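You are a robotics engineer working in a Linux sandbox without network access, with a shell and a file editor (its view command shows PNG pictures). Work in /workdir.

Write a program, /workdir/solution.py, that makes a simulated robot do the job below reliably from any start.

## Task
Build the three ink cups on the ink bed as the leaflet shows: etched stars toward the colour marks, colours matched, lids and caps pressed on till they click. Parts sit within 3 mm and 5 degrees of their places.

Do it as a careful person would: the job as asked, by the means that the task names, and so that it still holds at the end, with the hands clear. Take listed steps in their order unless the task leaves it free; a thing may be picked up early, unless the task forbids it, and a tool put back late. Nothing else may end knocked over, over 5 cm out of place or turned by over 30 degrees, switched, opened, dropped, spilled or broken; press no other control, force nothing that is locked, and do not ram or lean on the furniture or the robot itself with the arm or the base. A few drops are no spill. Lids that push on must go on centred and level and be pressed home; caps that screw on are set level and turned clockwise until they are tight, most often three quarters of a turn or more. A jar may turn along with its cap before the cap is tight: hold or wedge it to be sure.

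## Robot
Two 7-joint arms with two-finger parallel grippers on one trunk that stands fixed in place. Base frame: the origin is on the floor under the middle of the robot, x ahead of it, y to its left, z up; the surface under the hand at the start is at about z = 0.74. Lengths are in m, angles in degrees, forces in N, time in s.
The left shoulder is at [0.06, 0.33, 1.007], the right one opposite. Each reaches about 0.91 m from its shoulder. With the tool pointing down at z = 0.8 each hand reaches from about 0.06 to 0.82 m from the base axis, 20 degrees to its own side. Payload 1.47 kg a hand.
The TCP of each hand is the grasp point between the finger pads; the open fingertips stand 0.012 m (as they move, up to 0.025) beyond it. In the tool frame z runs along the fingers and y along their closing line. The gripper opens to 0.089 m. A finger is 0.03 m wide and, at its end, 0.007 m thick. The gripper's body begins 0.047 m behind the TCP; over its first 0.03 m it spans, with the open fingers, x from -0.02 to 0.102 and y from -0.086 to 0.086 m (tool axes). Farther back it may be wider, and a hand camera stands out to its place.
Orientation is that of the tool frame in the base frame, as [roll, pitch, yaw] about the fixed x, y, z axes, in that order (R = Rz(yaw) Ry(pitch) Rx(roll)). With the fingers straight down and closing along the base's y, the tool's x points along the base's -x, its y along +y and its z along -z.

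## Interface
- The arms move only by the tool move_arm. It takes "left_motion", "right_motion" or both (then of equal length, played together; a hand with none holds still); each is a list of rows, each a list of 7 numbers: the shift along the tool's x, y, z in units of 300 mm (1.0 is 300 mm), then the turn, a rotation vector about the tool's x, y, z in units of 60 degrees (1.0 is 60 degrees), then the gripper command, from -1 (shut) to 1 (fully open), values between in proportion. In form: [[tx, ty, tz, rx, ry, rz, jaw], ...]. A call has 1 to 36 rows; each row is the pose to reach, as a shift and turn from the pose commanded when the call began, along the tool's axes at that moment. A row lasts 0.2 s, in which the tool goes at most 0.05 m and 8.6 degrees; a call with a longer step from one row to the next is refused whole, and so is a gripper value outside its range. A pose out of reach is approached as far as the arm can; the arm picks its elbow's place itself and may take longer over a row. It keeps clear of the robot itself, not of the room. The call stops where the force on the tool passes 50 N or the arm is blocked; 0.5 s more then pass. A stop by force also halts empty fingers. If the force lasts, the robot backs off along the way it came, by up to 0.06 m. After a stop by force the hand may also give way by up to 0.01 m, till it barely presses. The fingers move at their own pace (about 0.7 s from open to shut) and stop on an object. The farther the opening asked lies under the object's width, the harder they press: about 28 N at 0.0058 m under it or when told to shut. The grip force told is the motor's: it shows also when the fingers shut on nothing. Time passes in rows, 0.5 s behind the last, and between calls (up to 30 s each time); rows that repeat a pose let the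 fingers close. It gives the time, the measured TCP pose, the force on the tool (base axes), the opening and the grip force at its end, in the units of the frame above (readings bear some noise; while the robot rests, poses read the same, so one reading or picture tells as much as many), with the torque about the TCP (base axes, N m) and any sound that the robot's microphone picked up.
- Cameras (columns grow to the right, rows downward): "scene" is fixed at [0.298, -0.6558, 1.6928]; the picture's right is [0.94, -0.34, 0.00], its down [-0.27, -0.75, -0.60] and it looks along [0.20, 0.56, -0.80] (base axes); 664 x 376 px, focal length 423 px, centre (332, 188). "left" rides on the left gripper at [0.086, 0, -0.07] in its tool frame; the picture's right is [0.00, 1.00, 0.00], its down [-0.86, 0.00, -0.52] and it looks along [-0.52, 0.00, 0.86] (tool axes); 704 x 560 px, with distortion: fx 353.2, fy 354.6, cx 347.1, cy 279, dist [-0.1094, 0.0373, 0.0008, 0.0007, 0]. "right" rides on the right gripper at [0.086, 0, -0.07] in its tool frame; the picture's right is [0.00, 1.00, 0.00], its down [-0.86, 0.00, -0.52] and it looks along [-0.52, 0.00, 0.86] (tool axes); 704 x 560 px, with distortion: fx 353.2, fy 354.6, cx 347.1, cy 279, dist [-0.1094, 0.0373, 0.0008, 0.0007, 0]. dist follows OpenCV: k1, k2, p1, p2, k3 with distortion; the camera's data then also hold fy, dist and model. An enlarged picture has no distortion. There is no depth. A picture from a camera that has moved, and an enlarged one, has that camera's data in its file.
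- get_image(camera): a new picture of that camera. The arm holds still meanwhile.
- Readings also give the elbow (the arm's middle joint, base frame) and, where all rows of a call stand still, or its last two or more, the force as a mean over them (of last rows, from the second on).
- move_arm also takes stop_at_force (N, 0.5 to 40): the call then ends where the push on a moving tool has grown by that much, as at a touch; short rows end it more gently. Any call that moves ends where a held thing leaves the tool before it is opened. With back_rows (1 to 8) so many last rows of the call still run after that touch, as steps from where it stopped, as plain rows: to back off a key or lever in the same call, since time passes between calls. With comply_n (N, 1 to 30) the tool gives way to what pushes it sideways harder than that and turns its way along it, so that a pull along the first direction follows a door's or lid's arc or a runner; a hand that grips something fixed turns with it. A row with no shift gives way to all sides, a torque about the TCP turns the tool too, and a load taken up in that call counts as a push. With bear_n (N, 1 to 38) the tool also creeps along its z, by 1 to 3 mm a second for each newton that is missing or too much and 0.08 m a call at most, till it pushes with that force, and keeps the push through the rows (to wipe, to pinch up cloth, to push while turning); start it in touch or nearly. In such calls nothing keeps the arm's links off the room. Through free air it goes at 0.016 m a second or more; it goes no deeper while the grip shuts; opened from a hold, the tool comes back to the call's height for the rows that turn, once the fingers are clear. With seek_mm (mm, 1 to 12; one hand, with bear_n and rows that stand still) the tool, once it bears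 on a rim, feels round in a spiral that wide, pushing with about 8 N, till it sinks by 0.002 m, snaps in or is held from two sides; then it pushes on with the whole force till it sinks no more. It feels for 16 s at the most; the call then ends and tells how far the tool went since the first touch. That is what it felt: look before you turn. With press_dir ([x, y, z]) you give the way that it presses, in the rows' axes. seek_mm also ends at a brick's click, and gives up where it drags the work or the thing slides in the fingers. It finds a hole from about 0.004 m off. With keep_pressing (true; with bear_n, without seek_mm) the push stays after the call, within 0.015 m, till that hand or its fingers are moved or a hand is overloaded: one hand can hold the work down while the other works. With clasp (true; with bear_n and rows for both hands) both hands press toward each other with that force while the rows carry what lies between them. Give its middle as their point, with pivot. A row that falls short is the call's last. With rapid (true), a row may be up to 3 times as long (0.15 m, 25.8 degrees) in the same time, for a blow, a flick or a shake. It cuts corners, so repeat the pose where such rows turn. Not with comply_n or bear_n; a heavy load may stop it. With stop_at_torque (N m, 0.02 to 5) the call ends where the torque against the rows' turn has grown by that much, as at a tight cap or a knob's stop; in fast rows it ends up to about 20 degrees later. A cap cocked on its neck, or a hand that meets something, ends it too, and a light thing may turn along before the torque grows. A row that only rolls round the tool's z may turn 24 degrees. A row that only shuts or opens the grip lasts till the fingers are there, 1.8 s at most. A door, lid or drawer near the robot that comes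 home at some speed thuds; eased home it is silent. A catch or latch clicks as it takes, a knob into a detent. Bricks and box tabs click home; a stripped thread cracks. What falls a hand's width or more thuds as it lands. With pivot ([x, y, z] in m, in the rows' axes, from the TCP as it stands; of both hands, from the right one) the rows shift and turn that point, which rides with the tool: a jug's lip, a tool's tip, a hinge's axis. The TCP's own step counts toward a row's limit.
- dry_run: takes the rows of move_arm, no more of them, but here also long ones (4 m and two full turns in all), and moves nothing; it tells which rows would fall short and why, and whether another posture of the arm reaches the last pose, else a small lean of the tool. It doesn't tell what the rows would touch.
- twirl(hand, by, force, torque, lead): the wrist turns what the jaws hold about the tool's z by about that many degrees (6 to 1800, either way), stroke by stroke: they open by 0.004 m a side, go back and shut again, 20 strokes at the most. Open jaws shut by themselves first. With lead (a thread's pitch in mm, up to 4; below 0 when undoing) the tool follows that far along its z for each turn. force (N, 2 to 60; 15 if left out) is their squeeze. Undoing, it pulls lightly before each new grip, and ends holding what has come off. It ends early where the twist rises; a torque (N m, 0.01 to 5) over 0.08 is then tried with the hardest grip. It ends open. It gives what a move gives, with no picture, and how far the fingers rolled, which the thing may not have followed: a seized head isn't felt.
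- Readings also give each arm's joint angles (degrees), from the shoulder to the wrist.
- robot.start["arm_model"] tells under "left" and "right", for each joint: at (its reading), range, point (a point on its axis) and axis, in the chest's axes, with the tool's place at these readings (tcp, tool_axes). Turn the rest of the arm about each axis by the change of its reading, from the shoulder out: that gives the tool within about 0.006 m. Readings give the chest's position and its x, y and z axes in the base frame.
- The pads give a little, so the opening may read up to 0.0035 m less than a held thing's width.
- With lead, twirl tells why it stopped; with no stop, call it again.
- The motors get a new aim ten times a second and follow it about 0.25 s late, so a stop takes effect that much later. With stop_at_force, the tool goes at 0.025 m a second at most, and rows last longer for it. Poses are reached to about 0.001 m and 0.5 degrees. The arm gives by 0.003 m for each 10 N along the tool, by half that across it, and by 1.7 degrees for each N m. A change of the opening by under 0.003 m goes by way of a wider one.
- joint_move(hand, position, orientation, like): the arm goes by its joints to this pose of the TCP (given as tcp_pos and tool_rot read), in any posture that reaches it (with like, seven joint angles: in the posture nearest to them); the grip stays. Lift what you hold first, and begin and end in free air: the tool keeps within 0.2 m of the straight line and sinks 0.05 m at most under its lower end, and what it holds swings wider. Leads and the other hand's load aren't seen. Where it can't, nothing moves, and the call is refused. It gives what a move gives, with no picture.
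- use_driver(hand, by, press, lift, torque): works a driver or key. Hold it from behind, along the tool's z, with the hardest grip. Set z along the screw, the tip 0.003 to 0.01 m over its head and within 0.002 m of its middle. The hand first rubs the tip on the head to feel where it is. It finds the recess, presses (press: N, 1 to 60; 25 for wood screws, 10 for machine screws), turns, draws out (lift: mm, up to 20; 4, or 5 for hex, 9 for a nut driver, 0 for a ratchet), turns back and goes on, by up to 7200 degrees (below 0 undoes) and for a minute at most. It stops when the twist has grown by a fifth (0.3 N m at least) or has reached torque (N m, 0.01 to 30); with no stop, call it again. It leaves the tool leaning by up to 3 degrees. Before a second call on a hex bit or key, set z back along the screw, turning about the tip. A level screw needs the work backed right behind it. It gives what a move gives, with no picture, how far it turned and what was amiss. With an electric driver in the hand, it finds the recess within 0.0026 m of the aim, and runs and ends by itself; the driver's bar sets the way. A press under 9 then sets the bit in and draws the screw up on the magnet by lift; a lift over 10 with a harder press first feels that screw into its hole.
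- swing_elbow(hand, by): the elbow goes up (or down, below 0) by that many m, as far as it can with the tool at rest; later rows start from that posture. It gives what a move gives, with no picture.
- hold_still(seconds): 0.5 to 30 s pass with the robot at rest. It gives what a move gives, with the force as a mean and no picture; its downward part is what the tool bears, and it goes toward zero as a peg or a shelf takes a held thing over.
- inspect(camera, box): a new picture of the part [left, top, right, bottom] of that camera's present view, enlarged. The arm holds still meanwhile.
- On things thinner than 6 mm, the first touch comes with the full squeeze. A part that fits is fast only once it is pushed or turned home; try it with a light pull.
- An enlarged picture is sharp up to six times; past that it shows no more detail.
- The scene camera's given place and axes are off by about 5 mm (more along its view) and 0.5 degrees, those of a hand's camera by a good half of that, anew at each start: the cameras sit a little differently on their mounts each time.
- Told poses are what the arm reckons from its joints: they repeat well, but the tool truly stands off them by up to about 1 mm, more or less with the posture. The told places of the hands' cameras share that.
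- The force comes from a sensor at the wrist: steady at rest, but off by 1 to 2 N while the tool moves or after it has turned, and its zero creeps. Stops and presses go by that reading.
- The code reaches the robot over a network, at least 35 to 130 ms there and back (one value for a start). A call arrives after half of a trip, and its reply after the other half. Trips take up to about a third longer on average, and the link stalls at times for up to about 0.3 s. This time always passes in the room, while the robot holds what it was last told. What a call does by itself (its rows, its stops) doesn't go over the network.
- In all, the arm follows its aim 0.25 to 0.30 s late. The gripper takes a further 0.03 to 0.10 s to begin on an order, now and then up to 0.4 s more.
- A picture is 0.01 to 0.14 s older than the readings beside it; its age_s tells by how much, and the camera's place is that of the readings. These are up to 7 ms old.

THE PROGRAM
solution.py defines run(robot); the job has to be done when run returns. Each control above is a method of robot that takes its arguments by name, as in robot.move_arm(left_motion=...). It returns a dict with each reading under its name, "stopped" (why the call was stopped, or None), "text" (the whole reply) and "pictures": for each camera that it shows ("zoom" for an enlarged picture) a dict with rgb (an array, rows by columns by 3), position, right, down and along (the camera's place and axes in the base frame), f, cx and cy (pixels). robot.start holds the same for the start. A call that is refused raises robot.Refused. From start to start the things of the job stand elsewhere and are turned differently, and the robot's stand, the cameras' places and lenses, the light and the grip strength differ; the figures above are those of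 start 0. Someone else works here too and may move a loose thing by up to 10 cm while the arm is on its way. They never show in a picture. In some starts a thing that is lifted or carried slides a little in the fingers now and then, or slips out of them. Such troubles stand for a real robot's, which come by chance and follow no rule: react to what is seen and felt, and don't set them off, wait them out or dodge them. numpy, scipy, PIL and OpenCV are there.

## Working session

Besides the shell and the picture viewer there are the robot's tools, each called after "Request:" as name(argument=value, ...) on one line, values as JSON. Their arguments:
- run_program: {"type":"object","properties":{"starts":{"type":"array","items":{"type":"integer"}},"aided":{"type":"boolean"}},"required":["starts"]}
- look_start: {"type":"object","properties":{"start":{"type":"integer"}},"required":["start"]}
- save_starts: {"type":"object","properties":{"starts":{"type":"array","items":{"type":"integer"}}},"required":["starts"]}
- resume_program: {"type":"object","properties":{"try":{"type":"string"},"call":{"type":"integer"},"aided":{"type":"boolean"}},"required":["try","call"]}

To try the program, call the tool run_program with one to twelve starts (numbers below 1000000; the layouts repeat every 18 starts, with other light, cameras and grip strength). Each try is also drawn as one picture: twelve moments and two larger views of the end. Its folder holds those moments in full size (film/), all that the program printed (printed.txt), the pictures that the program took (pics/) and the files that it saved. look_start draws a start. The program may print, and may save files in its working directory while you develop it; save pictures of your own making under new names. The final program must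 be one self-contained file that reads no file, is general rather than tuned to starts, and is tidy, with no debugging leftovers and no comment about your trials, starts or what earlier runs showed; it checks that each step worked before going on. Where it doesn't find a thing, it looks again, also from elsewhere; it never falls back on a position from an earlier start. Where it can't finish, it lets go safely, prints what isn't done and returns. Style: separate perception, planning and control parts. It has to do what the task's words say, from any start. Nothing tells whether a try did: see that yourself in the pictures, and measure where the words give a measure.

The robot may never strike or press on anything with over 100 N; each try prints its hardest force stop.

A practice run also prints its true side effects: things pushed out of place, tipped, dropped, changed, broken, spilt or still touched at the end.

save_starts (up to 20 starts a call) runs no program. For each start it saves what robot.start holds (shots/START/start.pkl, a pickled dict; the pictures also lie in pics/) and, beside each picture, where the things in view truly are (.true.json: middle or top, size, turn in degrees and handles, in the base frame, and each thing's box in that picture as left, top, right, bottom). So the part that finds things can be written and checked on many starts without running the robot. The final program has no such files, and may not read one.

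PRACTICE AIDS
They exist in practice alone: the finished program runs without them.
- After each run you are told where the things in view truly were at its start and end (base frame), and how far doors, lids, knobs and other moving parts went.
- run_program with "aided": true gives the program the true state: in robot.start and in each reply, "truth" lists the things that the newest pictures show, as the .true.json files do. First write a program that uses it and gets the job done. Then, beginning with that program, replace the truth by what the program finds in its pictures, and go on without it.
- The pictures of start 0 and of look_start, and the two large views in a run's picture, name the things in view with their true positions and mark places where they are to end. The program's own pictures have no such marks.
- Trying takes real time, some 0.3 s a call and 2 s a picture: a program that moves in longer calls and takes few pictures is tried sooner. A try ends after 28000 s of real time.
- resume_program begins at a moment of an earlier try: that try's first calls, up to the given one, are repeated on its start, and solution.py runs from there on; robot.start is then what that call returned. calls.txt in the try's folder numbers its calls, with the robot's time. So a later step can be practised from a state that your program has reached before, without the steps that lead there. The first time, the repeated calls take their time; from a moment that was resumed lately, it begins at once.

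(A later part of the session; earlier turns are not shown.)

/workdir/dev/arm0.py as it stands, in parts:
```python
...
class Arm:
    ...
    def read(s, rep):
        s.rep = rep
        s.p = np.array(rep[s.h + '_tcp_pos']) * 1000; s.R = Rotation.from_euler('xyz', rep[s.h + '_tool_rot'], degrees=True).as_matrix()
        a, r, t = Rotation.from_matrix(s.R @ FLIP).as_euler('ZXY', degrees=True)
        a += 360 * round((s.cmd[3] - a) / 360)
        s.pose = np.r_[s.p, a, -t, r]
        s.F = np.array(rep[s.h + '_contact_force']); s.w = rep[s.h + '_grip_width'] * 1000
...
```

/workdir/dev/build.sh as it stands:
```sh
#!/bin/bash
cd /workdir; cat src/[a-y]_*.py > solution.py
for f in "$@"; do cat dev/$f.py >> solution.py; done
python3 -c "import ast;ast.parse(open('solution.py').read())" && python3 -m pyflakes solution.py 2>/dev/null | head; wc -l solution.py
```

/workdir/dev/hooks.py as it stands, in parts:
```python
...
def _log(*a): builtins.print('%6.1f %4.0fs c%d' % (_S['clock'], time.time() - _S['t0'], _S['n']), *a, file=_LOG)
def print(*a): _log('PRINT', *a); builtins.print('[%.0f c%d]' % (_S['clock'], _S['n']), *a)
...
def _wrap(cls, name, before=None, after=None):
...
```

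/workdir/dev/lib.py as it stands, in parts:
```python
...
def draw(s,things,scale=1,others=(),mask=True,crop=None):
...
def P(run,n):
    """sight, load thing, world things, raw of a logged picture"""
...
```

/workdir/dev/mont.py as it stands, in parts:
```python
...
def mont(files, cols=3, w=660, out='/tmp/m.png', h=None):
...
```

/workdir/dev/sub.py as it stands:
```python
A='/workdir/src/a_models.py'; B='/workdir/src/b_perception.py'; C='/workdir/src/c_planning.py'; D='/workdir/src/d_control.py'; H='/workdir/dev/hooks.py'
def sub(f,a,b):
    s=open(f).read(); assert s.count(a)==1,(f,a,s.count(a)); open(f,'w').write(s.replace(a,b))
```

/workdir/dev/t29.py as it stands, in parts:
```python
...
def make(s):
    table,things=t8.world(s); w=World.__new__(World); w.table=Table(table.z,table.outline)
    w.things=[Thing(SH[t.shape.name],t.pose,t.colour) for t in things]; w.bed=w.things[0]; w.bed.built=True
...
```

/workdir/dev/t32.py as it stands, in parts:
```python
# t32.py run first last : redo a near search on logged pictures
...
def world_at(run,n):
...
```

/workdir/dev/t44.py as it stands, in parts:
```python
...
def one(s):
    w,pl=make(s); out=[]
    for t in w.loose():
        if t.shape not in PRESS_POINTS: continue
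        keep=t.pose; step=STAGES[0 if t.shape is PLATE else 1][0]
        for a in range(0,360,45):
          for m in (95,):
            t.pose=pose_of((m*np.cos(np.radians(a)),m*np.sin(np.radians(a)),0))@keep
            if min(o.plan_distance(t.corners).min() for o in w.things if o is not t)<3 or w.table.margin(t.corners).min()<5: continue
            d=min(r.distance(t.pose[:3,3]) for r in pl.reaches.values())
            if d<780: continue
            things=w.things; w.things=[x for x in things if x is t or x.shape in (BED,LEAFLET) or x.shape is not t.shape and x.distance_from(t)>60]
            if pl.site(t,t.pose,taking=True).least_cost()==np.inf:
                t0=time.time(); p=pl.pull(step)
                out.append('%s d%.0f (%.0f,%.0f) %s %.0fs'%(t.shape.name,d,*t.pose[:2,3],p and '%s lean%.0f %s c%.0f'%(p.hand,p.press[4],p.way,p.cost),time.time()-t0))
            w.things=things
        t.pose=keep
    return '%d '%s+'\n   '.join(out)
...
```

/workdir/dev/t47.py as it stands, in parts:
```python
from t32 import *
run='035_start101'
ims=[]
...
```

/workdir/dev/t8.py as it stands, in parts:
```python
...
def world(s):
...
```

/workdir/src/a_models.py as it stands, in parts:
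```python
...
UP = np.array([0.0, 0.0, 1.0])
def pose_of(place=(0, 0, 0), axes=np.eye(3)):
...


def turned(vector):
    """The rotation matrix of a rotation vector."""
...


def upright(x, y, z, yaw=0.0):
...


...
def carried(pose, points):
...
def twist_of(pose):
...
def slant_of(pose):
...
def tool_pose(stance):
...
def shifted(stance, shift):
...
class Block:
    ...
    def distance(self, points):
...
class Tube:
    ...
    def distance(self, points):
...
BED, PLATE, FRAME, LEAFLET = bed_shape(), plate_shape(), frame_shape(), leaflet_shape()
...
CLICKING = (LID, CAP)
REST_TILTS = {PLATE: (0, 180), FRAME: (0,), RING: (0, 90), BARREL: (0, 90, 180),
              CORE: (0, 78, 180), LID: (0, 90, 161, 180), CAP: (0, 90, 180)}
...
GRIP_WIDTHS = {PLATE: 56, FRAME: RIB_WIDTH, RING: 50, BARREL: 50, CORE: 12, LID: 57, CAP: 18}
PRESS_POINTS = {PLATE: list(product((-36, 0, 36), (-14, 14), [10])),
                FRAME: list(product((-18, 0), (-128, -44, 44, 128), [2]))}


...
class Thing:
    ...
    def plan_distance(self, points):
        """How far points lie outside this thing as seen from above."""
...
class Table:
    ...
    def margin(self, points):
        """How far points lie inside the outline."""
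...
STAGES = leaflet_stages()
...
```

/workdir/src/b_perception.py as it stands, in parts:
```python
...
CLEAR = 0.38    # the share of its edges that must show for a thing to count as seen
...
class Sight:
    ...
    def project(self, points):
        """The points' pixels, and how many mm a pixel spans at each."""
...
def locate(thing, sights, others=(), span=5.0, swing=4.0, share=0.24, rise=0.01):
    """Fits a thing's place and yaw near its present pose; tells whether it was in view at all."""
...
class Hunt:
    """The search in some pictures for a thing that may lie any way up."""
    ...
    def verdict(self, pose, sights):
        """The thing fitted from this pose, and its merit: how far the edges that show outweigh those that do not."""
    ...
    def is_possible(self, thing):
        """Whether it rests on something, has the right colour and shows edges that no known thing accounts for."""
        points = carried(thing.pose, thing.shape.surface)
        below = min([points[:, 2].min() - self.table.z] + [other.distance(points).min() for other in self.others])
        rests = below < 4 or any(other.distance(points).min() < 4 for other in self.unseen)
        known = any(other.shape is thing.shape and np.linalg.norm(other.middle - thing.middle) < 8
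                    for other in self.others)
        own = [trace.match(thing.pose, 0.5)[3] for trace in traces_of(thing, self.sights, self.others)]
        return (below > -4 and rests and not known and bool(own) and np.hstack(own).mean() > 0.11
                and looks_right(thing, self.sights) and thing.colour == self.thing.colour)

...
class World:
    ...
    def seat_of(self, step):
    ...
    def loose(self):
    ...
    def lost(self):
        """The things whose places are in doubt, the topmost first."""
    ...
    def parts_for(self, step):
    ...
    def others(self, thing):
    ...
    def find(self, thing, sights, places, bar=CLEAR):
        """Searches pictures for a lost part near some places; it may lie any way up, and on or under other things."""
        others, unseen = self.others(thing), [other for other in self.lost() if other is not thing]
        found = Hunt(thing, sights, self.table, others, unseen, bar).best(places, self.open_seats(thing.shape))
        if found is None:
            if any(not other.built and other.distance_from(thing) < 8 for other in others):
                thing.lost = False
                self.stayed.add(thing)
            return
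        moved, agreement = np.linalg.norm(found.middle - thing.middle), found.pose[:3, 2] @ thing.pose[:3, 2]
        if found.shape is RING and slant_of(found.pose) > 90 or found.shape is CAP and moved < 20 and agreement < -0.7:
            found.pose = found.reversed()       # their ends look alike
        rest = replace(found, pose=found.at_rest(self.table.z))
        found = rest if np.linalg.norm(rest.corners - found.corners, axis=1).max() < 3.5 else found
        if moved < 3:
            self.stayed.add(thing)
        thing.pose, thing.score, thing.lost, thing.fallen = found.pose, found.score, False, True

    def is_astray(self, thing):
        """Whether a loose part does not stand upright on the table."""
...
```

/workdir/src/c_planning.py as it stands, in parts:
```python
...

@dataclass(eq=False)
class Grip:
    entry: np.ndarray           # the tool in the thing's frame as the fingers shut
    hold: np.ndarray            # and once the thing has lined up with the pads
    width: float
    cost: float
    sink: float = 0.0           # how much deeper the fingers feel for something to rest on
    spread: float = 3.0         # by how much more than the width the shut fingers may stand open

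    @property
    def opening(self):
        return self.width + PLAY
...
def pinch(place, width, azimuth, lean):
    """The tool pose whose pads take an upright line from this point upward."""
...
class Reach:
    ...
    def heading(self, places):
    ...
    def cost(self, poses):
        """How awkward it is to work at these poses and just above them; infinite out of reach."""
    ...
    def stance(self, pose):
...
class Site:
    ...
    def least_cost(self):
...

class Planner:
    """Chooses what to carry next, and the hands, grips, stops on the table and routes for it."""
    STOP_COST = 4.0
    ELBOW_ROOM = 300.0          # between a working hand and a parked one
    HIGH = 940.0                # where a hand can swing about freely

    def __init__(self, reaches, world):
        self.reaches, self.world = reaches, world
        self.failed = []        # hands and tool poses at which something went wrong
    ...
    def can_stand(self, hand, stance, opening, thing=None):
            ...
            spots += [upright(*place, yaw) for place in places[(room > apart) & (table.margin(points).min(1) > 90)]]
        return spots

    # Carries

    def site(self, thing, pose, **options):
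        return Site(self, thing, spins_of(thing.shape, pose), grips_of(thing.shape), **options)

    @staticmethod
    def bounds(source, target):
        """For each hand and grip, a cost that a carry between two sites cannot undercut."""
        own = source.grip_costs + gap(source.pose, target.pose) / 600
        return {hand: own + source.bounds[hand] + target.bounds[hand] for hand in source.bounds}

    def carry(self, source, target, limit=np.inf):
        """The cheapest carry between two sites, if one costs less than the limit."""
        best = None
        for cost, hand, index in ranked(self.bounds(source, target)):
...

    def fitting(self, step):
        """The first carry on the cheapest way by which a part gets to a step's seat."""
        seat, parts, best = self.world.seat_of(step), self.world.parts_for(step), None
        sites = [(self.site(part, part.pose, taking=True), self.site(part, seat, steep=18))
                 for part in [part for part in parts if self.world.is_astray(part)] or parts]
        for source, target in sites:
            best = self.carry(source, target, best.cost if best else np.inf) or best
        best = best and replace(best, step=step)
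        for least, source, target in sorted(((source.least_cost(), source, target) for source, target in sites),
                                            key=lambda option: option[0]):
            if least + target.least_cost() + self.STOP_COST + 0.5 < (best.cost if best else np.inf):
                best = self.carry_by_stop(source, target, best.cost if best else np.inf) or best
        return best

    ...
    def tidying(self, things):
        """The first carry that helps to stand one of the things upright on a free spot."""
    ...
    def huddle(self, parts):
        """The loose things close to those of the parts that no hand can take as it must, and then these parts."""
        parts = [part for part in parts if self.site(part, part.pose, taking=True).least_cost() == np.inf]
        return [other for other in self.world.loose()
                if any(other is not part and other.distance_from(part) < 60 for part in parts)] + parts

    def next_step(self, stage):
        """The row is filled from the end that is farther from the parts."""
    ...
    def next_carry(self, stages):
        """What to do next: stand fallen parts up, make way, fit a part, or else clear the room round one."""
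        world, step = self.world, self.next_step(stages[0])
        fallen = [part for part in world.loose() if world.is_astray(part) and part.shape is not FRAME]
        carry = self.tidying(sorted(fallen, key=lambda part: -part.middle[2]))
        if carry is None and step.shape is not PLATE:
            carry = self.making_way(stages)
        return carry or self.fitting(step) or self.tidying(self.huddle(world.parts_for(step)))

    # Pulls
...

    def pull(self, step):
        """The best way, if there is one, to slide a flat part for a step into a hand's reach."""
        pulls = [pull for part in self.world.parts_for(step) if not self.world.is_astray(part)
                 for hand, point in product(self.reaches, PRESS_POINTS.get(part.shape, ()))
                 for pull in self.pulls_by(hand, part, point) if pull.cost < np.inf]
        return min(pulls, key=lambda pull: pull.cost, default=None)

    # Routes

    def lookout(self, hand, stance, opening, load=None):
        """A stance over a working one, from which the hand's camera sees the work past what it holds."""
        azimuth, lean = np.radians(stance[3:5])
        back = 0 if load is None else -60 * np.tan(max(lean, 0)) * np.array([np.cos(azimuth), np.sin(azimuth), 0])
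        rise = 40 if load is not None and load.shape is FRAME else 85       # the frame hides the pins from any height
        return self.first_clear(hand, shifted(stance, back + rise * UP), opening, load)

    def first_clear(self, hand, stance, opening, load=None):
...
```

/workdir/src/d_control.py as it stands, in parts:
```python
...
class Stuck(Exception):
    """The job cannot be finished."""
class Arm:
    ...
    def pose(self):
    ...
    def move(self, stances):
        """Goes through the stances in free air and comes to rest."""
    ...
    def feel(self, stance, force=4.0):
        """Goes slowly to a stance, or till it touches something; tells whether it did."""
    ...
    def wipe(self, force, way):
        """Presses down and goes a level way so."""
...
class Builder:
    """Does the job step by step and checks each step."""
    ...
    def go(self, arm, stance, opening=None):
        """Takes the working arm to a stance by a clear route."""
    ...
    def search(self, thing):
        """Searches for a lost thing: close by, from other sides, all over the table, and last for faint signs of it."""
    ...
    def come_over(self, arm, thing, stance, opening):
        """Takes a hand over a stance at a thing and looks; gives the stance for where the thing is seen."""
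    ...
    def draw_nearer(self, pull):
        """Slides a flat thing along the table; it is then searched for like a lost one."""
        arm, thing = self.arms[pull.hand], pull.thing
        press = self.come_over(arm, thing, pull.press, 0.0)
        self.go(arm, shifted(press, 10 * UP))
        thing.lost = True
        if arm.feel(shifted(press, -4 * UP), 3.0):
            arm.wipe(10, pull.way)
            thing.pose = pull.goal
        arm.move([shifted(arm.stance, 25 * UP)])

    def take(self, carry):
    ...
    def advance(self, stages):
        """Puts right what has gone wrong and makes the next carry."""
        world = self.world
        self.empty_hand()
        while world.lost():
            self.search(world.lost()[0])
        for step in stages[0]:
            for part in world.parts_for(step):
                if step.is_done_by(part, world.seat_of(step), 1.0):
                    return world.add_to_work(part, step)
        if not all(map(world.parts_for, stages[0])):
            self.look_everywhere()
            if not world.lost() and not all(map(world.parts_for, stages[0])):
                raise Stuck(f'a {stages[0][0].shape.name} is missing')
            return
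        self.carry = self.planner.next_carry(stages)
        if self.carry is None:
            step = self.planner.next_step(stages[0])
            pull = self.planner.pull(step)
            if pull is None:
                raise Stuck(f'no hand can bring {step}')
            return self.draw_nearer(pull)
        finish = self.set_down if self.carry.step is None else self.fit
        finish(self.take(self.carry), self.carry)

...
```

View /tmp/m.png

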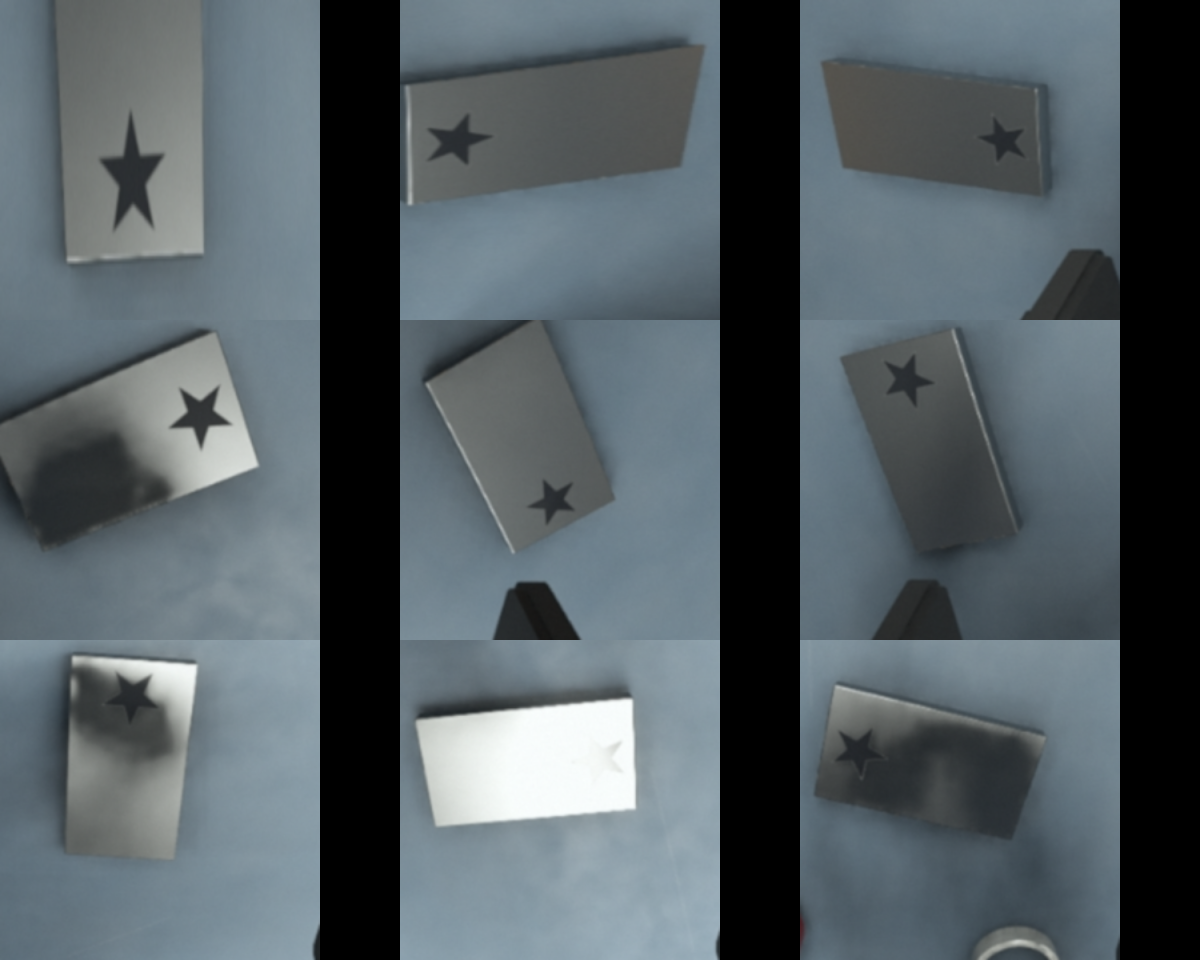

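```bash
cd /workdir/dev; cat > t48.py <<'E'
from t32 import *
run='035_start101'
ims=[]
for a,b,c in ((2,4,(953,317,-1)),(6,8,(862,487,123)),(10,12,(467,201,159))):
    w,d=world_at(run,b); sights=[P(run,n)[0] for n in range(a,b+1)]
    t=w.lost()[0]; t.pose=upright(c[0]+1,c[1]+1,w.table.z,c[2])
    h=Hunt(t,sights,w.table,w.others(t),[],CLEAR)
    m,th=h.verdict(t.pose,h.sights); print(c,round(m,1),round(th.score,2),twist_of(th.pose))
    for s in sights:
        one=replace(t); locate(one,[s],w.others(t),4,3,0.2,1.0); print('    ',round(one.score,2),twist_of(one.pose))
        im=draw(s,[th],2,[th]); u,v=(2*np.ravel(s.project(np.array([[*c[:2],748.]])))[:2]).astype(int) if not isinstance(s.project(np.array([[*c[:2],748.]])),tuple) else (2*np.ravel(s.project(np.array([[*c[:2],748.]]))[0])[:2]).astype(int)
        im=cv2.copyMakeBorder(im,220,220,220,220,0); ims.append(im[v:v+440,u:u+440])
mont(ims,3,440,'/tmp/m.png')
E
OMP_NUM_THREADS=1 python3 t48.py; sed -n '/^class Trace/,/^def looks_right/p' ../src/b_perception.py | head -190
```

```text
(953, 317, -1) 48.9 0.57 [954.1 318.1 738.3  -0.5   1.   -0.5]
     0.88 [954.3 317.7 738.7  -0.    0.   -0.7]
     0.69 [955.  319.1 740.7  -0.   -0.   -0.7]
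     0.68 [952.6 318.  738.8   0.   -0.   -0.9]
(862, 487, 123) 31.4 0.52 [863.5 488.5 738.9  -3.   -2.5 122.3]
     0.85 [862.7 487.8 739.7   0.   -0.  122.8]
     0.58 [863.5 489.  739.7  -0.    0.  123.5]
     0.69 [861.1 487.1 739.6  -0.   -0.  122.7]
(467, 201, 159) 91.6 0.68 [467.9 201.  737.8  -0.   -0.7 158.6]
     0.8 [467.9 200.7 738.4   0.   -0.  158.7]
     0.72 [468.4 201.6 739.2  -0.    0.  158.4]
     0.73 [466.3 200.9 739.9  -0.   -0.  158.5]
class Trace:
    """The edges of a thing that one picture should show."""

    def __init__(self, sight, thing, others=()):
        self.sight = sight
        edges = thing.shape.edges_from(carried(inverse(thing.pose), sight.camera[:3, 3]))
        points, hiding = carried(thing.pose, edges[:, :3]), [other for other in others if other is not thing]
        seen, self.share = sight.shows(points), 0.0
        if seen.any():
            facing = sight.is_open_to(points, [thing])
            seen &= facing
            seen[seen] = sight.is_open_to(points[seen], hiding)
            self.share = seen.sum() / max(facing.sum(), 1)
        self.edges = edges[seen]

    def rebase(self, pose):
        """Takes the edges into the frame in which the thing has this pose."""
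        self.edges = np.c_[carried(pose, self.edges[:, :3]), self.edges[:, 3:] @ pose[:3, :3].T]
        return self

    def lay(self, pose):
        """The edges' points, pixels, normals in the picture and mm per pixel."""
        points = carried(pose, self.edges[:, :3])
        pixels, scale = self.sight.project(points)
        along = self.sight.project(points + 0.1 * self.edges[:, 3:] @ pose[:3, :3].T)[0] - pixels
        along /= np.linalg.norm(along, axis=1, keepdims=True) + 1e-9
        return points, pixels, along[:, ::-1] * [-1, 1], scale

    def overlap(self, pose, shifts):
        """For each shift of the thing, how well the picture's edges lie on its own."""
        points, _, normals, _ = self.lay(pose)
        camera = self.sight.camera
        points, shifts = carried(inverse(camera), points).astype(np.float32), shifts @ camera[:3, :3]
        x, y, depth = (points[:, k] + shifts[:, k, None].astype(np.float32) for k in range(3))
        scale, (column, row) = self.sight.f / np.maximum(depth, 1), self.sight.centre.tolist()
        found = cv2.remap(self.sight.field, column + x * scale, row + y * scale, cv2.INTER_LINEAR)
        return found.reshape(len(shifts), -1) @ doubled(normals).ravel().astype(np.float32)

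    def match(self, pose, reach):
        """For each edge point the nearest clear edge: its offset in mm, and its strength."""
        points, pixels, normals, scale = self.lay(pose)
        spread = np.maximum(reach / scale, 0.9)[:, None]
        offsets = np.arange(-np.ceil(2 * spread.max()) - 1, np.ceil(2 * spread.max()) + 1.1, 0.5)
        across = pixels[:, None] + normals[:, None] * offsets[:, None]
        along = (normals[:, ::-1] * [1, -1])[:, None]
        profile = sum(sampled(self.sight.image, across + k * along, cv2.INTER_CUBIC) for k in (-1.5, 0, 1.5)) / 3
        slope = np.linalg.norm(profile[:, 2:] - profile[:, :-2], axis=2)
        before, peak, after = slope[:, :-2], slope[:, 1:-1], slope[:, 2:]
        offsets = offsets[2:-2] + 0.25 * (before - after) / np.minimum(before - 2 * peak + after, -1e-6)
        aligned = np.einsum('nsk,nk->ns', sampled(self.sight.field, across[:, 2:-2]), doubled(normals))
        strength = np.maximum(aligned, 0) * ((peak >= before) & (peak > after))
        best = np.arange(len(points)), (strength * np.sqrt(peak) * np.exp(-0.5 * (offsets / spread) ** 2)).argmax(1)
        offset = np.where(strength[best] > 0, offsets[best], 0)
        return points, normals, offset * scale, strength[best] / (1 + (offset / spread[:, 0]) ** 4)

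    def evidence(self, pose, frame, reach):
        """Normal equations for the twist, in a frame, that lays the edges on the picture's."""
        points, normals, offset, weight = self.match(pose, reach)
        camera = self.sight.camera
        local = carried(inverse(camera), points)
        pull = np.c_[normals, -(normals * local[:, :2]).sum(1) / local[:, 2]] @ camera[:3, :3].T @ frame[:3, :3]
        rows = np.c_[pull, np.radians(np.cross(carried(inverse(frame), points), pull))]
        return rows.T @ (rows * weight[:, None]), rows.T @ (offset * weight), weight.sum()


def traces_of(thing, sights, others=(), share=0.24):
    """The thing's traces in those pictures that should show such a share of its edges."""
    traces = [Trace(sight, thing, others) for sight in sights]
    return [trace for trace in traces if trace.share >= share]


def slide(thing, traces, shifts, turns=(np.eye(4),), reluctance=2.0):
    """Moves a thing by that one of the turns and shifts which suits the pictures best; small ones win ties."""
    scores = np.array([sum(trace.overlap(turn @ thing.pose, shifts) for trace in traces) for turn in turns])
    lengths = np.linalg.norm(shifts, axis=1)
    angles = np.linalg.norm([twist_of(turn)[3:] for turn in turns], axis=1, keepdims=True)
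    scores -= reluctance * (lengths / lengths.max() + angles / max(angles.max(), 1))
    turn, shift = np.unravel_index(scores.argmax(), scores.shape)
    thing.pose = pose_of(shifts[shift]) @ turns[turn] @ thing.pose


def refine(thing, traces, frame, freedom, reaches=(1.5, 1.0, 0.6, 0.4, 0.4)):
    """Fits a thing's pose to the pictures; freedom is its spread of shift and turn in the frame."""
    start, twist, stiffness = thing.pose, np.zeros(6), np.diag(1 / np.square(freedom))
    for reach in reaches:
        weights, pull, support = map(sum, zip(*(trace.evidence(thing.pose, frame, reach) for trace in traces)))
        twist = twist + np.linalg.solve(weights + stiffness, pull - stiffness @ twist)
        thing.pose = nudge(twist, frame) @ start
    thing.score = support / sum(len(trace.edges) for trace in traces)


def grid(span, step, first=(1, 0, 0), second=(0, 1, 0)):
    steps = np.arange(-int(span / step), int(span / step) + 1) * step
    return np.array([a * np.asarray(first) + b * np.asarray(second) for a in steps for b in steps])


def locate(thing, sights, others=(), span=5.0, swing=4.0, share=0.24, rise=0.01):
    """Fits a thing's place and yaw near its present pose; tells whether it was in view at all."""
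    traces = traces_of(thing, sights, others, share)
    if not traces:
        return False
    frame, shows_yaw = pose_of(thing.middle), not thing.shape.is_round or 20 < slant_of(thing.pose) < 160
    yaws = np.linspace(-swing, swing, 2 * int(swing * thing.shape.radius / 120) + 3) if shows_yaw else [0]
    slide(thing, traces, grid(span, max(1.0, span / 10)), [nudge(np.r_[0, 0, 0, 0, 0, yaw], frame) for yaw in yaws])
    refine(thing, traces, frame, (10, 10, rise, 0.001, 0.001, 10 if shows_yaw else 0.001))
    return True


def settle(thing, sights, others=(), tilts=()):
    """Fits a thing's height and tilt too, trying these tilts first; tells whether it was in view at all."""
    traces = traces_of(thing, sights, others)
    frame = thing.pose @ pose_of(thing.shape.level * UP)
    if traces and tilts:
        axes = circle(1, 0, count=12)[:, :3]
        turns = [nudge(np.r_[0, 0, 0, tilt * axis], frame) for tilt in tilts for axis in axes] + [np.eye(4)]
        slide(thing, traces, np.vstack([grid(2.6, 1.3) + z * UP for z in np.arange(-4.5, 5, 1.5)]), turns)
        return settle(thing, sights, others)
    if traces:
        refine(thing, traces, frame, (5, 5, 3, 5, 5, 0.001 if thing.shape.is_round else 5))
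    return bool(traces)


def bears_out(seen, thing):
    """Whether a thing shows clearly, or nearly as clearly as when it was found."""
    return seen.score > min(CLEAR, 0.75 * thing.score)


def skin_tone(thing, sights, points=None):
    """A thing's chroma and its brightness against the picture's, or None where it is not in view."""
    if points is None:
        points = thing.shape.skin if slant_of(thing.pose) < 20 else thing.shape.surface
    points, tones = carried(thing.pose, points), []
    for sight in sights:
        seen = sight.shows(points)
        if seen.mean() > 0.4:
            chroma, brightness = sight.chroma(points[seen])
            tones.append(np.r_[chroma, brightness / sight.eye.brightness])
    return np.median(tones, 0) if tones else None


def looks_right(thing, sights):
```

View /tmp/m.png

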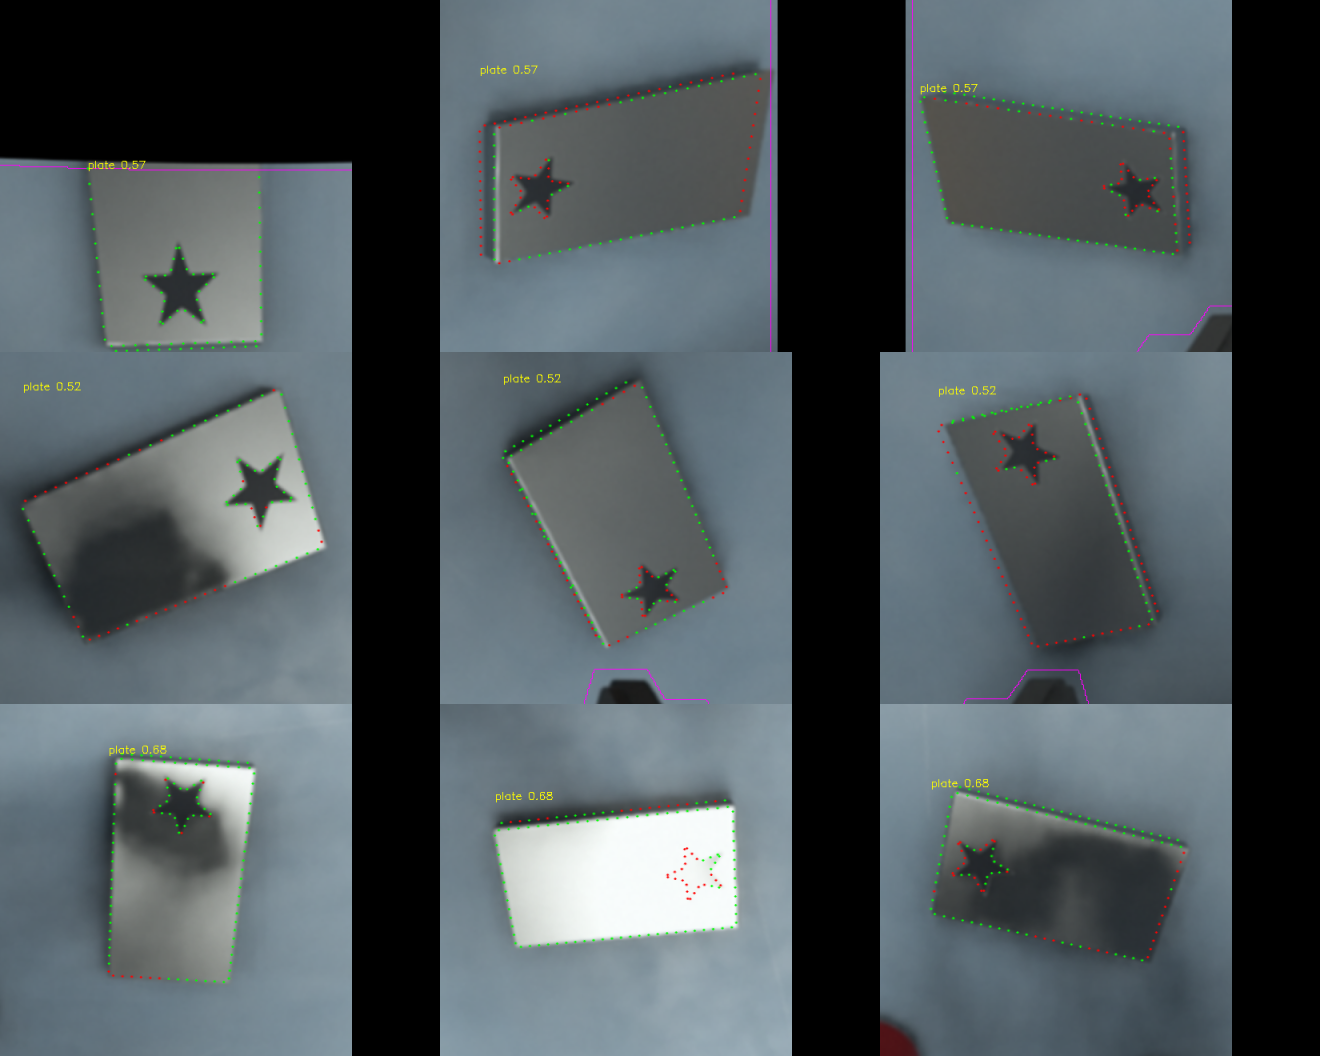

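```bash
cd /workdir/dev; cat > t49.py <<'E'
from t29 import *
def one(s):
    w,pl=make(s); out=[]; n=0
    t=[x for x in w.things if x.shape is FRAME][0]; keep=t.pose
    for a in range(0,360,20):
      for m in (60,80,98):
        t.pose=pose_of((m*np.cos(np.radians(a)),m*np.sin(np.radians(a)),0))@keep
        pts=carried(t.pose,FRAME.outline[:,:3])
        if min(o.plan_distance(pts).min() for o in w.things if o is not t)<3 or w.table.margin(t.corners).min()<5: continue
        n+=1; things=w.things; w.things=[x for x in things if x is t or x.shape in (BED,LEAFLET)]
        if pl.site(t,t.pose,taking=True).least_cost()==np.inf:
            p=pl.pull(STAGES[1][0]); out.append('(%.0f,%.0f) %s'%(*t.pose[:2,3],p and '%s %s'%(p.hand,p.way)))
        w.things=things
    return '%d n=%d '%(s,n)+'; '.join(out)
if __name__=='__main__':
    for s in Pool(2).imap(one,range(18)): print(s,flush=True)
E
OMP_NUM_THREADS=1 timeout 560 python3 t49.py; grep -n "def attitudes" -A22 ../src/b_perception.py
```

```text
0 n=17 
1 n=10 
2 n=29 
3 n=1 
4 n=22 
5 n=8 
6 n=17 
7 n=5 
8 n=11 
9 n=8 
10 n=12 (859,-85) right [-68. -17.  -0.]
11 n=6 
12 n=14 
13 n=7 
14 n=15 
15 n=9 
16 n=9 
17 n=8 
455:def attitudes(thing, askew):
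456-    """The axes that a fallen thing may have: lying on the table, or askew on something else."""
457-    shape = thing.shape
458-    if shape.is_round:
459-        tilts = range(0, 91 if shape is RING else 181, 12) if askew else REST_TILTS[shape]
460-        angles = [(yaw, tilt, 0) for tilt in tilts
461-                  for yaw in np.linspace(0, 360, 1 + int(shape.radius * 1.2 * np.sin(np.radians(tilt))), False)]
462-    else:
463-        step = 400 / shape.radius
464-        yaws = yaw_of(thing.pose) + step * (np.arange(-7, 8) if askew else np.arange(-90 // step, 90 // step + 1))
465-        length, width = np.ptp(shape.corners, axis=0)[:2]
466-        tilts = product(*(np.arange(-2, 3) * min(1100 / size, 15) for size in (length, width))) if askew else [(0, 0)]
467-        angles = [(yaw, *tilt) for tilt in tilts for yaw in yaws]
468-    return Rotation.from_euler('ZYX', angles, degrees=True).as_matrix()
469-
470-
471-class Hunt:
472-    """The search in some pictures for a thing that may lie any way up."""
473-    TILE = 60.0
474-
475-    def __init__(self, thing, sights, table, others, unseen, bar):
476-        self.thing, self.table, self.others, self.whole_sights = thing, table, others, sights
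477-        self.unseen = unseen            # things that may lie hidden under it
```

```bash
cd /workdir/dev; cat > e4.py <<'E'
from sub import *
import re
sub(A,'''PRESS_POINTS = {PLATE: list(product((-36, 0, 36), (-14, 14), [10])),
                FRAME: list(product((-18, 0), (-128, -44, 44, 128), [2]))}
''','')
sub(A,"REST_TILTS = {PLATE: (0, 180), ","REST_TILTS = {PLATE: (0,), ")
sub(B,'''        """Whether it rests on something, has the right colour and shows edges that no known thing accounts for."""
''','''        """Whether it rests on something, has the right colour and shows edges that no known thing accounts for."""
        if thing.shape is PLATE and slant_of(thing.pose) > 90:      # too flat and heavy to turn over in a fall
            return False
''')
s=open('/workdir/src/c_planning.py').read()
a=s.index('@dataclass(eq=False)\nclass Pull:'); b=s.index('class Planner:')
s=s[:a]+'''@dataclass(eq=False)
class Pull:
    """One hand presses its shut fingertips on a plate, at one stance, and slides it a way along the table."""
    cost: float
    thing: Thing
    hand: str
    press: np.ndarray
    way: np.ndarray


'''+s[b:]
a=s.index('    # Pulls\n'); b=s.index('    # Routes\n')
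s=s[:a]+'''    # Pulls

    def pulls_by(self, hand, plate, place):
        """The ways in which a hand can draw a plate, by a place on its top, to where it can be taken."""
        reach, others = self.reaches[hand], [other for other in self.world.things if other is not plate]
        press = reach.stance(min((pinch(place, 0, reach.heading(place), lean) for lean in (35, 45, 55)), key=reach.cost))
        for turn, length in product((0, -35, 35, -70, 70), (50, 75, 100)):
            way = -length * turned((press[3] + turn) * UP)[:, 0]
            shifts = np.linspace(0, 1, 6)[:, None] * way
            swept = carried(plate.pose, PLATE.outline[:, :3]) + shifts[1:, None]
            room = min(other.plan_distance(swept).min() for other in others)
            if room > 5 and all(self.can_stand(hand, shifted(press, shift), 0, plate) for shift in shifts):
                taking = self.site(plate, pose_of(way) @ plate.pose, taking=True).least_cost()
                yield Pull(taking + reach.cost(tool_pose(press)) + 40 / room, plate, hand, press, way)

    def next_pull(self):
        """The best way, if there is one, to slide a plate that lies too far off into a hand's reach."""
        pulls = [pull for part in self.world.loose()
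                 if part.shape is PLATE and not self.world.is_astray(part) and not self.can_take(part)
                 for hand, x, y in product(self.reaches, (-36, 0, 36), (-14, 14))
                 for pull in self.pulls_by(hand, part, carried(part.pose, (x, y, PLATE.height)))]
        return min((pull for pull in pulls if pull.cost < np.inf), key=lambda pull: pull.cost, default=None)

'''+s[b:]
open('/workdir/src/c_planning.py','w').write(s)
sub(C,'''        parts = [part for part in parts if self.site(part, part.pose, taking=True).least_cost() == np.inf]
''','''        parts = [part for part in parts if not self.can_take(part)]
''')
sub(C,'''    @staticmethod
    def bounds(''','''    def can_take(self, part):
        """Whether a hand can take a part with a grip that it can be fitted with."""
        return self.site(part, part.pose, taking=True).least_cost() < np.inf

    @staticmethod
    def bounds(''')
sub(C,'''    def fitting(self, step):
        """The first carry on the cheapest way by which a part gets to a step's seat."""
        seat, parts, best = self.world.seat_of(step), self.world.parts_for(step), None
        sites = [(self.site(part, part.pose, taking=True), self.site(part, seat, steep=18))
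                 for part in [part for part in parts if self.world.is_astray(part)] or parts]
''','''    def fitting(self, step, parts):
        """The first carry on the cheapest way by which one of the parts gets to a step's seat."""
        seat, best = self.world.seat_of(step), None
        sites = [(self.site(part, part.pose, taking=True), self.site(part, seat, steep=18)) for part in parts]
''')
sub(C,'''        return carry or self.fitting(step) or self.tidying(self.huddle(world.parts_for(step)))
''','''        parts = world.parts_for(step)
        return (carry or self.fitting(step, filter(world.is_astray, parts)) or self.fitting(step, parts)
                or self.tidying(self.huddle(parts)))
''')
sub(D,'''        """Slides a flat thing along the table; it is then searched for like a lost one."""
        arm, thing = self.arms[pull.hand], pull.thing
        press = self.come_over(arm, thing, pull.press, 0.0)
        self.go(arm, shifted(press, 10 * UP))
        thing.lost = True
        if arm.feel(shifted(press, -4 * UP), 3.0):
            arm.wipe(10, pull.way)
            thing.pose = pull.goal
        arm.move([shifted(arm.stance, 25 * UP)])
''','''        """Slides a plate along the table; it is then searched for like a lost one."""
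        arm, plate = self.arms[pull.hand], pull.thing
        press = self.come_over(arm, plate, pull.press, 0.0)
        self.go(arm, shifted(press, 10 * UP))
        plate.lost = True
        if arm.feel(shifted(press, -4 * UP), 3.0):
            arm.wipe(10, pull.way)
            plate.pose = pose_of(pull.way) @ plate.pose
        arm.move([shifted(arm.stance, 35 * UP)])
''')
sub(D,'''            step = self.planner.next_step(stages[0])
            pull = self.planner.pull(step)
            if pull is None:
                raise Stuck(f'no hand can bring {step}')
''','''            pull = self.planner.next_pull()
            if pull is None:
                raise Stuck(f'no hand can bring {self.planner.next_step(stages[0])}')
''')
E
PYTHONPATH=. python3 e4.py; ./build.sh hooks; awk 'length>120' ../src/*.py; sed -i 's/if t.shape not in PRESS_POINTS/if t.shape is not PLATE/; s/pl.pull(step)/pl.next_pull()/' t44.py; OMP_NUM_THREADS=1 timeout 560 python3 t44.py | grep plate; OMP_NUM_THREADS=1 python3 t47.py
```

```text
2429 solution.py
        press = reach.stance(min((pinch(place, 0, reach.heading(place), lean) for lean in (35, 45, 55)), key=reach.cost))
1 plate d882 (928,487) left lean55 [-99. -15.  -0.] c8 1s
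   plate d870 (900,554) left lean45 [-97. -23.  -0.] c4 1s
   plate d845 (900,420) left lean45 [-100.   -6.   -0.] c3 1s
9 plate d903 (955,212) left lean55 [-99.  11.  -0.] c7 1s
   plate d869 (927,280) left lean45 [-100.    4.   -0.] c3 1s
11 plate d897 (957,339) left lean55 [-100.   -2.   -0.] c2 1s
   plate d805 (834,553) left lean35 [-97. -23.  -0.] c1 1s
(953, 317) None 48.8 0.57 1 -1
(953, 317) [1. 0. 0.] 0.0 0.66 178 -1
(953, 317) [0. 1. 0.] 0.0 0.66 178 179
(953, 317) [0. 0. 1.] 8.6 0.47 1 179
(862, 487) None 30.2 0.51 3 122
(862, 487) [1. 0. 0.] 0.0 0.66 177 123
(862, 487) [0. 1. 0.] 0.0 0.66 177 -57
(862, 487) [0. 0. 1.] -14.8 0.4 4 -58
(467, 201) None 91.5 0.68 1 159
(467, 201) [1. 0. 0.] 0.0 0.75 179 159
(467, 201) [0. 1. 0.] 0.0 0.75 179 -21
(467, 201) [0. 0. 1.] 51.9 0.58 1 -21
```

```bash
cd /workdir/dev; cat > e5.py <<'E'
from sub import *
sub(C,'''        press = reach.stance(min((pinch(place, 0, reach.heading(place), lean) for lean in (35, 45, 55)), key=reach.cost))
''','''        pose = min((pinch(place, 0, reach.heading(place), lean) for lean in (35, 45, 55)), key=reach.cost)
        press = reach.stance(pose)
''')
sub(C,"reach.cost(tool_pose(press)) + 40","reach.cost(pose) + 40")
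sub(B,'''        found = rest if np.linalg.norm(rest.corners - found.corners, axis=1).max() < 3.5 else found
''','''        if np.linalg.norm(rest.corners - found.corners, axis=1).max() < np.clip(found.shape.radius / 10, 3.5, 6):
            found = rest
''')
E
PYTHONPATH=. python3 e5.py; cat > exp.py <<'E'

_survey = Builder.survey
def _exp(b):
    _survey(b); w = b.world; STAGES[:] = STAGES[:1]
    for near, ways in (((890, 273), [(65, 55, 0)]), ((767, 487), [(100, 0, 0), (35, 0, 0)])):
        t = min((t for t in w.things if t.shape is PLATE), key=lambda t: np.linalg.norm(t.pose[:2, 3] - near))
        arm = b.arms['left']; r = arm.reach
        for way in ways:
            way = np.array(way, float)
            pt = (-36, 14, 10) if near[0] > 800 else (0, 0, 10); p = carried(t.pose, pt)
            st = r.stance(pinch(p, 0, r.heading(p), 55))
            b.draw_nearer(Pull(0, t, 'left', st, way)); _log('EXP predicted', twist_of(t.pose))
            b.search(t); _log('EXP found', twist_of(t.pose), r.distance(t.pose[:3, 3]))
Builder.survey = _exp
_wrap(Builder, 'draw_nearer', before=lambda b, p: _log('  PULL', p.thing, twist_of(p.thing.pose), p.hand, p.press, p.way, 'cost %.1f' % p.cost))
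E
./build.sh hooks res exp
```

```text
2465 solution.py
```

Request:
resume_program(try="033_start101", call=54, aided=true)

```text
start 101: the program ran to its end; ended at 478 s after 145 calls; force stops 0; side effects: none; picture: runs/036_start101/film.png
truly, at the start (base frame, m): etched plate middle [0.767, 0.485, 0.745], turned 49.0 degrees; etched plate middle [0.889, 0.271, 0.745], turned -81.0 degrees; etched plate middle [0.464, 0.163, 0.745], turned 65.0 degrees; cup frame middle [0.787, -0.078, 0.75], turned -80.0 degrees; doctor ring middle [0.754, 0.17, 0.746], turned 2.0 degrees; doctor ring middle [0.434, 0.33, 0.746], turned -43.0 degrees; doctor ring middle [0.625, 0.451, 0.746], turned 50.0 degrees; cup barrel middle [0.572, 0.284, 0.761], turned -44.0 degrees; cup barrel middle [0.664, 0.307, 0.761], turned 159.0 degrees; cup barrel middle [0.456, 0.497, 0.761], turned -92.0 degrees; magnet core middle [0.751, -0.498, 0.767], turned 112.0 degrees; magnet core middle [0.752, -0.286, 0.767], turned 172.0 degrees; magnet core middle [0.582, -0.471, 0.767], turned 134.0 degrees; cup lid middle [0.423, -0.208, 0.755], turned 70.0 degrees; cup lid middle [0.561, -0.188, 0.755], turned 99.0 degrees; cup lid middle [0.798, -0.36, 0.755], turned -82.0 degrees
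truly, at the end (base frame, m): etched plate middle [0.649, 0.089, 0.761], turned -90.0 degrees; etched plate middle [0.65, 0.0, 0.761], turned -90.0 degrees; etched plate middle [0.65, -0.088, 0.761], turned -90.0 degrees; cup frame middle [0.787, -0.078, 0.75], turned -80.0 degrees; doctor ring middle [0.754, 0.17, 0.746], turned 2.0 degrees; doctor ring middle [0.434, 0.33, 0.746], turned -43.0 degrees; doctor ring middle [0.625, 0.451, 0.746], turned 50.0 degrees; cup barrel middle [0.572, 0.284, 0.761], turned -44.0 degrees; cup barrel middle [0.664, 0.307, 0.761], turned 159.0 degrees; cup barrel middle [0.456, 0.497, 0.761], turned -92.0 degrees; magnet core middle [0.751, -0.498, 0.767], turned 112.0 degrees; magnet core middle [0.752, -0.286, 0.767], turned 172.0 degrees; magnet core middle [0.582, -0.471, 0.767], turned 134.0 degrees; cup lid middle [0.423, -0.208, 0.755], turned 70.0 degrees; cup lid middle [0.561, -0.188, 0.755], turned 99.0 degrees; cup lid middle [0.798, -0.36, 0.755], turned -82.0 degrees
[478 c143] All three ink cups are built.
```

```bash
cd /workdir; grep  "take\|PRINT\|PULL\|FIND\|PLAN\|EXP\|INSERTED" runs/036_start101/log.txt | cut -c1-215; tail -n 3 dev/lg.sh
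```

```text
   0.0    6s c0   PULL plate [890.3 273.  738.7  -0.   -0.    9. ] left [839.5 282.  774.9  -3.5  55.   -0. ] [65. 55.  0.] cost 0.0
 134.4   38s c10 EXP predicted [954.9 327.6 738.9  -0.   -0.    8.4]
 153.8   83s c18   FIND plate from [954.9 327.6 743.9] at [954.5 316.9 743.7] slant 0 score 0.52 21s [([767, 485, 745], 0), ([952, 316, 745], 0), ([464, 163, 745], 0)]
 153.8   83s c18 EXP found [954.5 316.9 738.7   0.   -0.   -4.2] 894.6480188484006
 153.8   83s c18   PULL plate [767.3 486.8 738.7  -0.    0.  139.1] left [754.5 484.  774.9  12.5  55.    0. ] [100.   0.   0.] cost 0.0
 195.7  125s c26 EXP predicted [865.4 486.  738.7  -0.    0.  138.9]
 213.9  155s c34   FIND plate from [865.4 486.  743.7] at [868.2 487.  743.7] slant 0 score 0.57 4s [([867, 486, 745], 0), ([952, 316, 745], 0), ([464, 163, 745], 0)]
 213.9  155s c34 EXP found [868.2 487.  738.7  -0.   -0.  126.5] 823.2712083533452
 213.9  155s c34   PULL plate [868.2 487.  738.7  -0.   -0.  126.5] left [855.4 484.5 774.9  11.   55.    0. ] [35.  0.  0.] cost 0.0
 233.4  179s c42 EXP predicted [900.8 486.8 738.9   0.    0.  126.2]
 251.2  206s c50   FIND plate from [900.8 486.8 743.9] at [905.6 489.  743.7] slant 0 score 0.59 4s [([904, 488, 745], 0), ([952, 316, 745], 0), ([464, 163, 745], 0)]
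 251.2  206s c50 EXP found [905.6 489.  738.7  -0.    0.  128.1] 860.3601462447099
 251.2  206s c50 PLAN 0.0s
 251.2  206s c50   take plate [465.  163.1 738.7] right cost 3.5 pick [478.7 156.8 765.1 155.3  10.   -0. ] put [635.9 -87.3 781.1   0.1  10.    0. ] the plate of the right cup slant 0 -> 0 w56
 293.4  263s c64   INSERTED plate True off [-2.1 -0.3 -0.9  0.4 -1.6  0.2] lean 10 (2.9, -1.3) dt 17.1
 295.8  268s c67 PLAN 0.5s
 295.8  270s c67   PULL plate [954.5 316.9 738.7   0.   -0.   -4.2] left [904.6 305.9 774.9  -1.6  55.    0. ] [-100.     2.9   -0. ] cost 2.5
 342.0  329s c85   FIND plate from [853.  319.2 743.6] at [853.  319.3 743.7] slant 0 score 0.64 4s [([904, 488, 745], 0), ([852, 318, 745], 0), ([650, -88, 761], 0)]
 342.0  329s c85 PLAN 0.0s
 342.0  329s c85   take plate [853.  319.3 738.7] left cost 5.1 pick [852.9 319.3 766.6  -4.4  20.   -0. ] put [650.8   0.8 782.6   0.1  20.    0. ] the plate of the middle cup slant 0 -> 0 w56
 368.8  364s c96   INSERTED plate True off [-0.1  0.3  1.3  0.  -0.1 -0. ] lean 20 (3.9, 1.3) dt 6.7
 373.5  370s c100 PLAN 0.0s
 373.5  372s c100   PULL plate [905.6 489.  738.7  -0.    0.  128.1] left [881.7 523.  774.9  13.2  55.    0. ] [-97.4 -22.8  -0. ] cost 4.3
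 412.9  426s c116   FIND plate from [806.2 465.2 743.9] at [824.7 474.4 743.7] slant 0 score 0.62 4s [([824, 473, 745], 0), ([650, 0, 761], 0), ([650, -88, 761], 0)]
 412.9  427s c116 PLAN 0.7s
 412.9  427s c116   take plate [824.7 474.4 738.7] left cost 8.0 pick [823.3 475.2 767.3 -28.3  28.    0. ] put [720.  399.2 767.3  90.   28.    0. ] REST slant 0 -> 0 w56
 435.0  453s c126 PLAN 0.0s
 435.0  453s c126   take plate [720.4 400.7 738.7] left cost 1.4 pick [720.4 400.7 762.8 -90.1   0.    0. ] put [650.8  88.8 778.8   0.1  -0.    0. ] the plate of the left cup slant 0 -> 0 w56
 470.4  505s c139   INSERTED plate True off [-0.5  1.   0.5 -0.2 -1.4  0.3] lean 0 (4.8, 0.5) dt 15.8
 477.7  514s c143 PRINT All three ink cups are built.
#!/bin/bash
# lg.sh rundir from to : log lines between call numbers, short
awk -v a=$2 -v b=$3 '{c=substr($3,2)+0; if (c>=a && c<=b) print}' /workdir/runs/$1/log.txt | sed -E 's/^ *([0-9.]+) +[0-9]+s /\1 /; s/ +/ /g; s/q \[[^]]*\] //; s/; the commanded pose is now the measured one//' | cut -c1-${4:-330}
```

```bash
cd /workdir; for r in runs/02[5-8]* runs/033*; do grep -A14 "not where it was" $r/log.txt 2>/dev/null | grep FIND | head -2 | sed "s|^|$(basename $r) |" | cut -c1-150; done; cat dev/st.py | head -30
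```

```text
import re,sys,glob,collections,numpy as np
R=collections.defaultdict(list)
for r in [r for p in sys.argv[1:] for r in sorted(glob.glob('/workdir/runs/%s*'%p))]:
    L=open(r+'/log.txt').read().split('\n'); cur=None
    for l in L:
        if '  insert [' in l: put=np.array(re.search(r'\[([^]]*)\]',l).group(1).split(),float); cur=[]
        elif 'INSERTED' in l and cur is not None:
            m=re.search(r'INSERTED (\w+) (\w+)',l); R[m.group(1)].append((r.split('start')[1],m.group(2)[0],cur)); cur=None
        elif cur is not None and ('stop_at' in l or 'bear_n' in l):
            p=np.array(re.search(r'\} \[([^]]*)\]',l).group(1).split(),float)-put
            k='s' if 'seek' in l else 'b' if 'bear_n' in l else 'f'
            if k=='f': cur=[]
            cur.append('%s%.1f'%(k,p[2])+('(%.1f)'%np.hypot(*p[:2]) if k!='f' else '')+('*' if 'snap' in l else ''))
for k,v in R.items():
    print(k,len(v),' | '.join((s+':F ' if ok=='F' else '')+' '.join(c) for s,ok,c in v))
```

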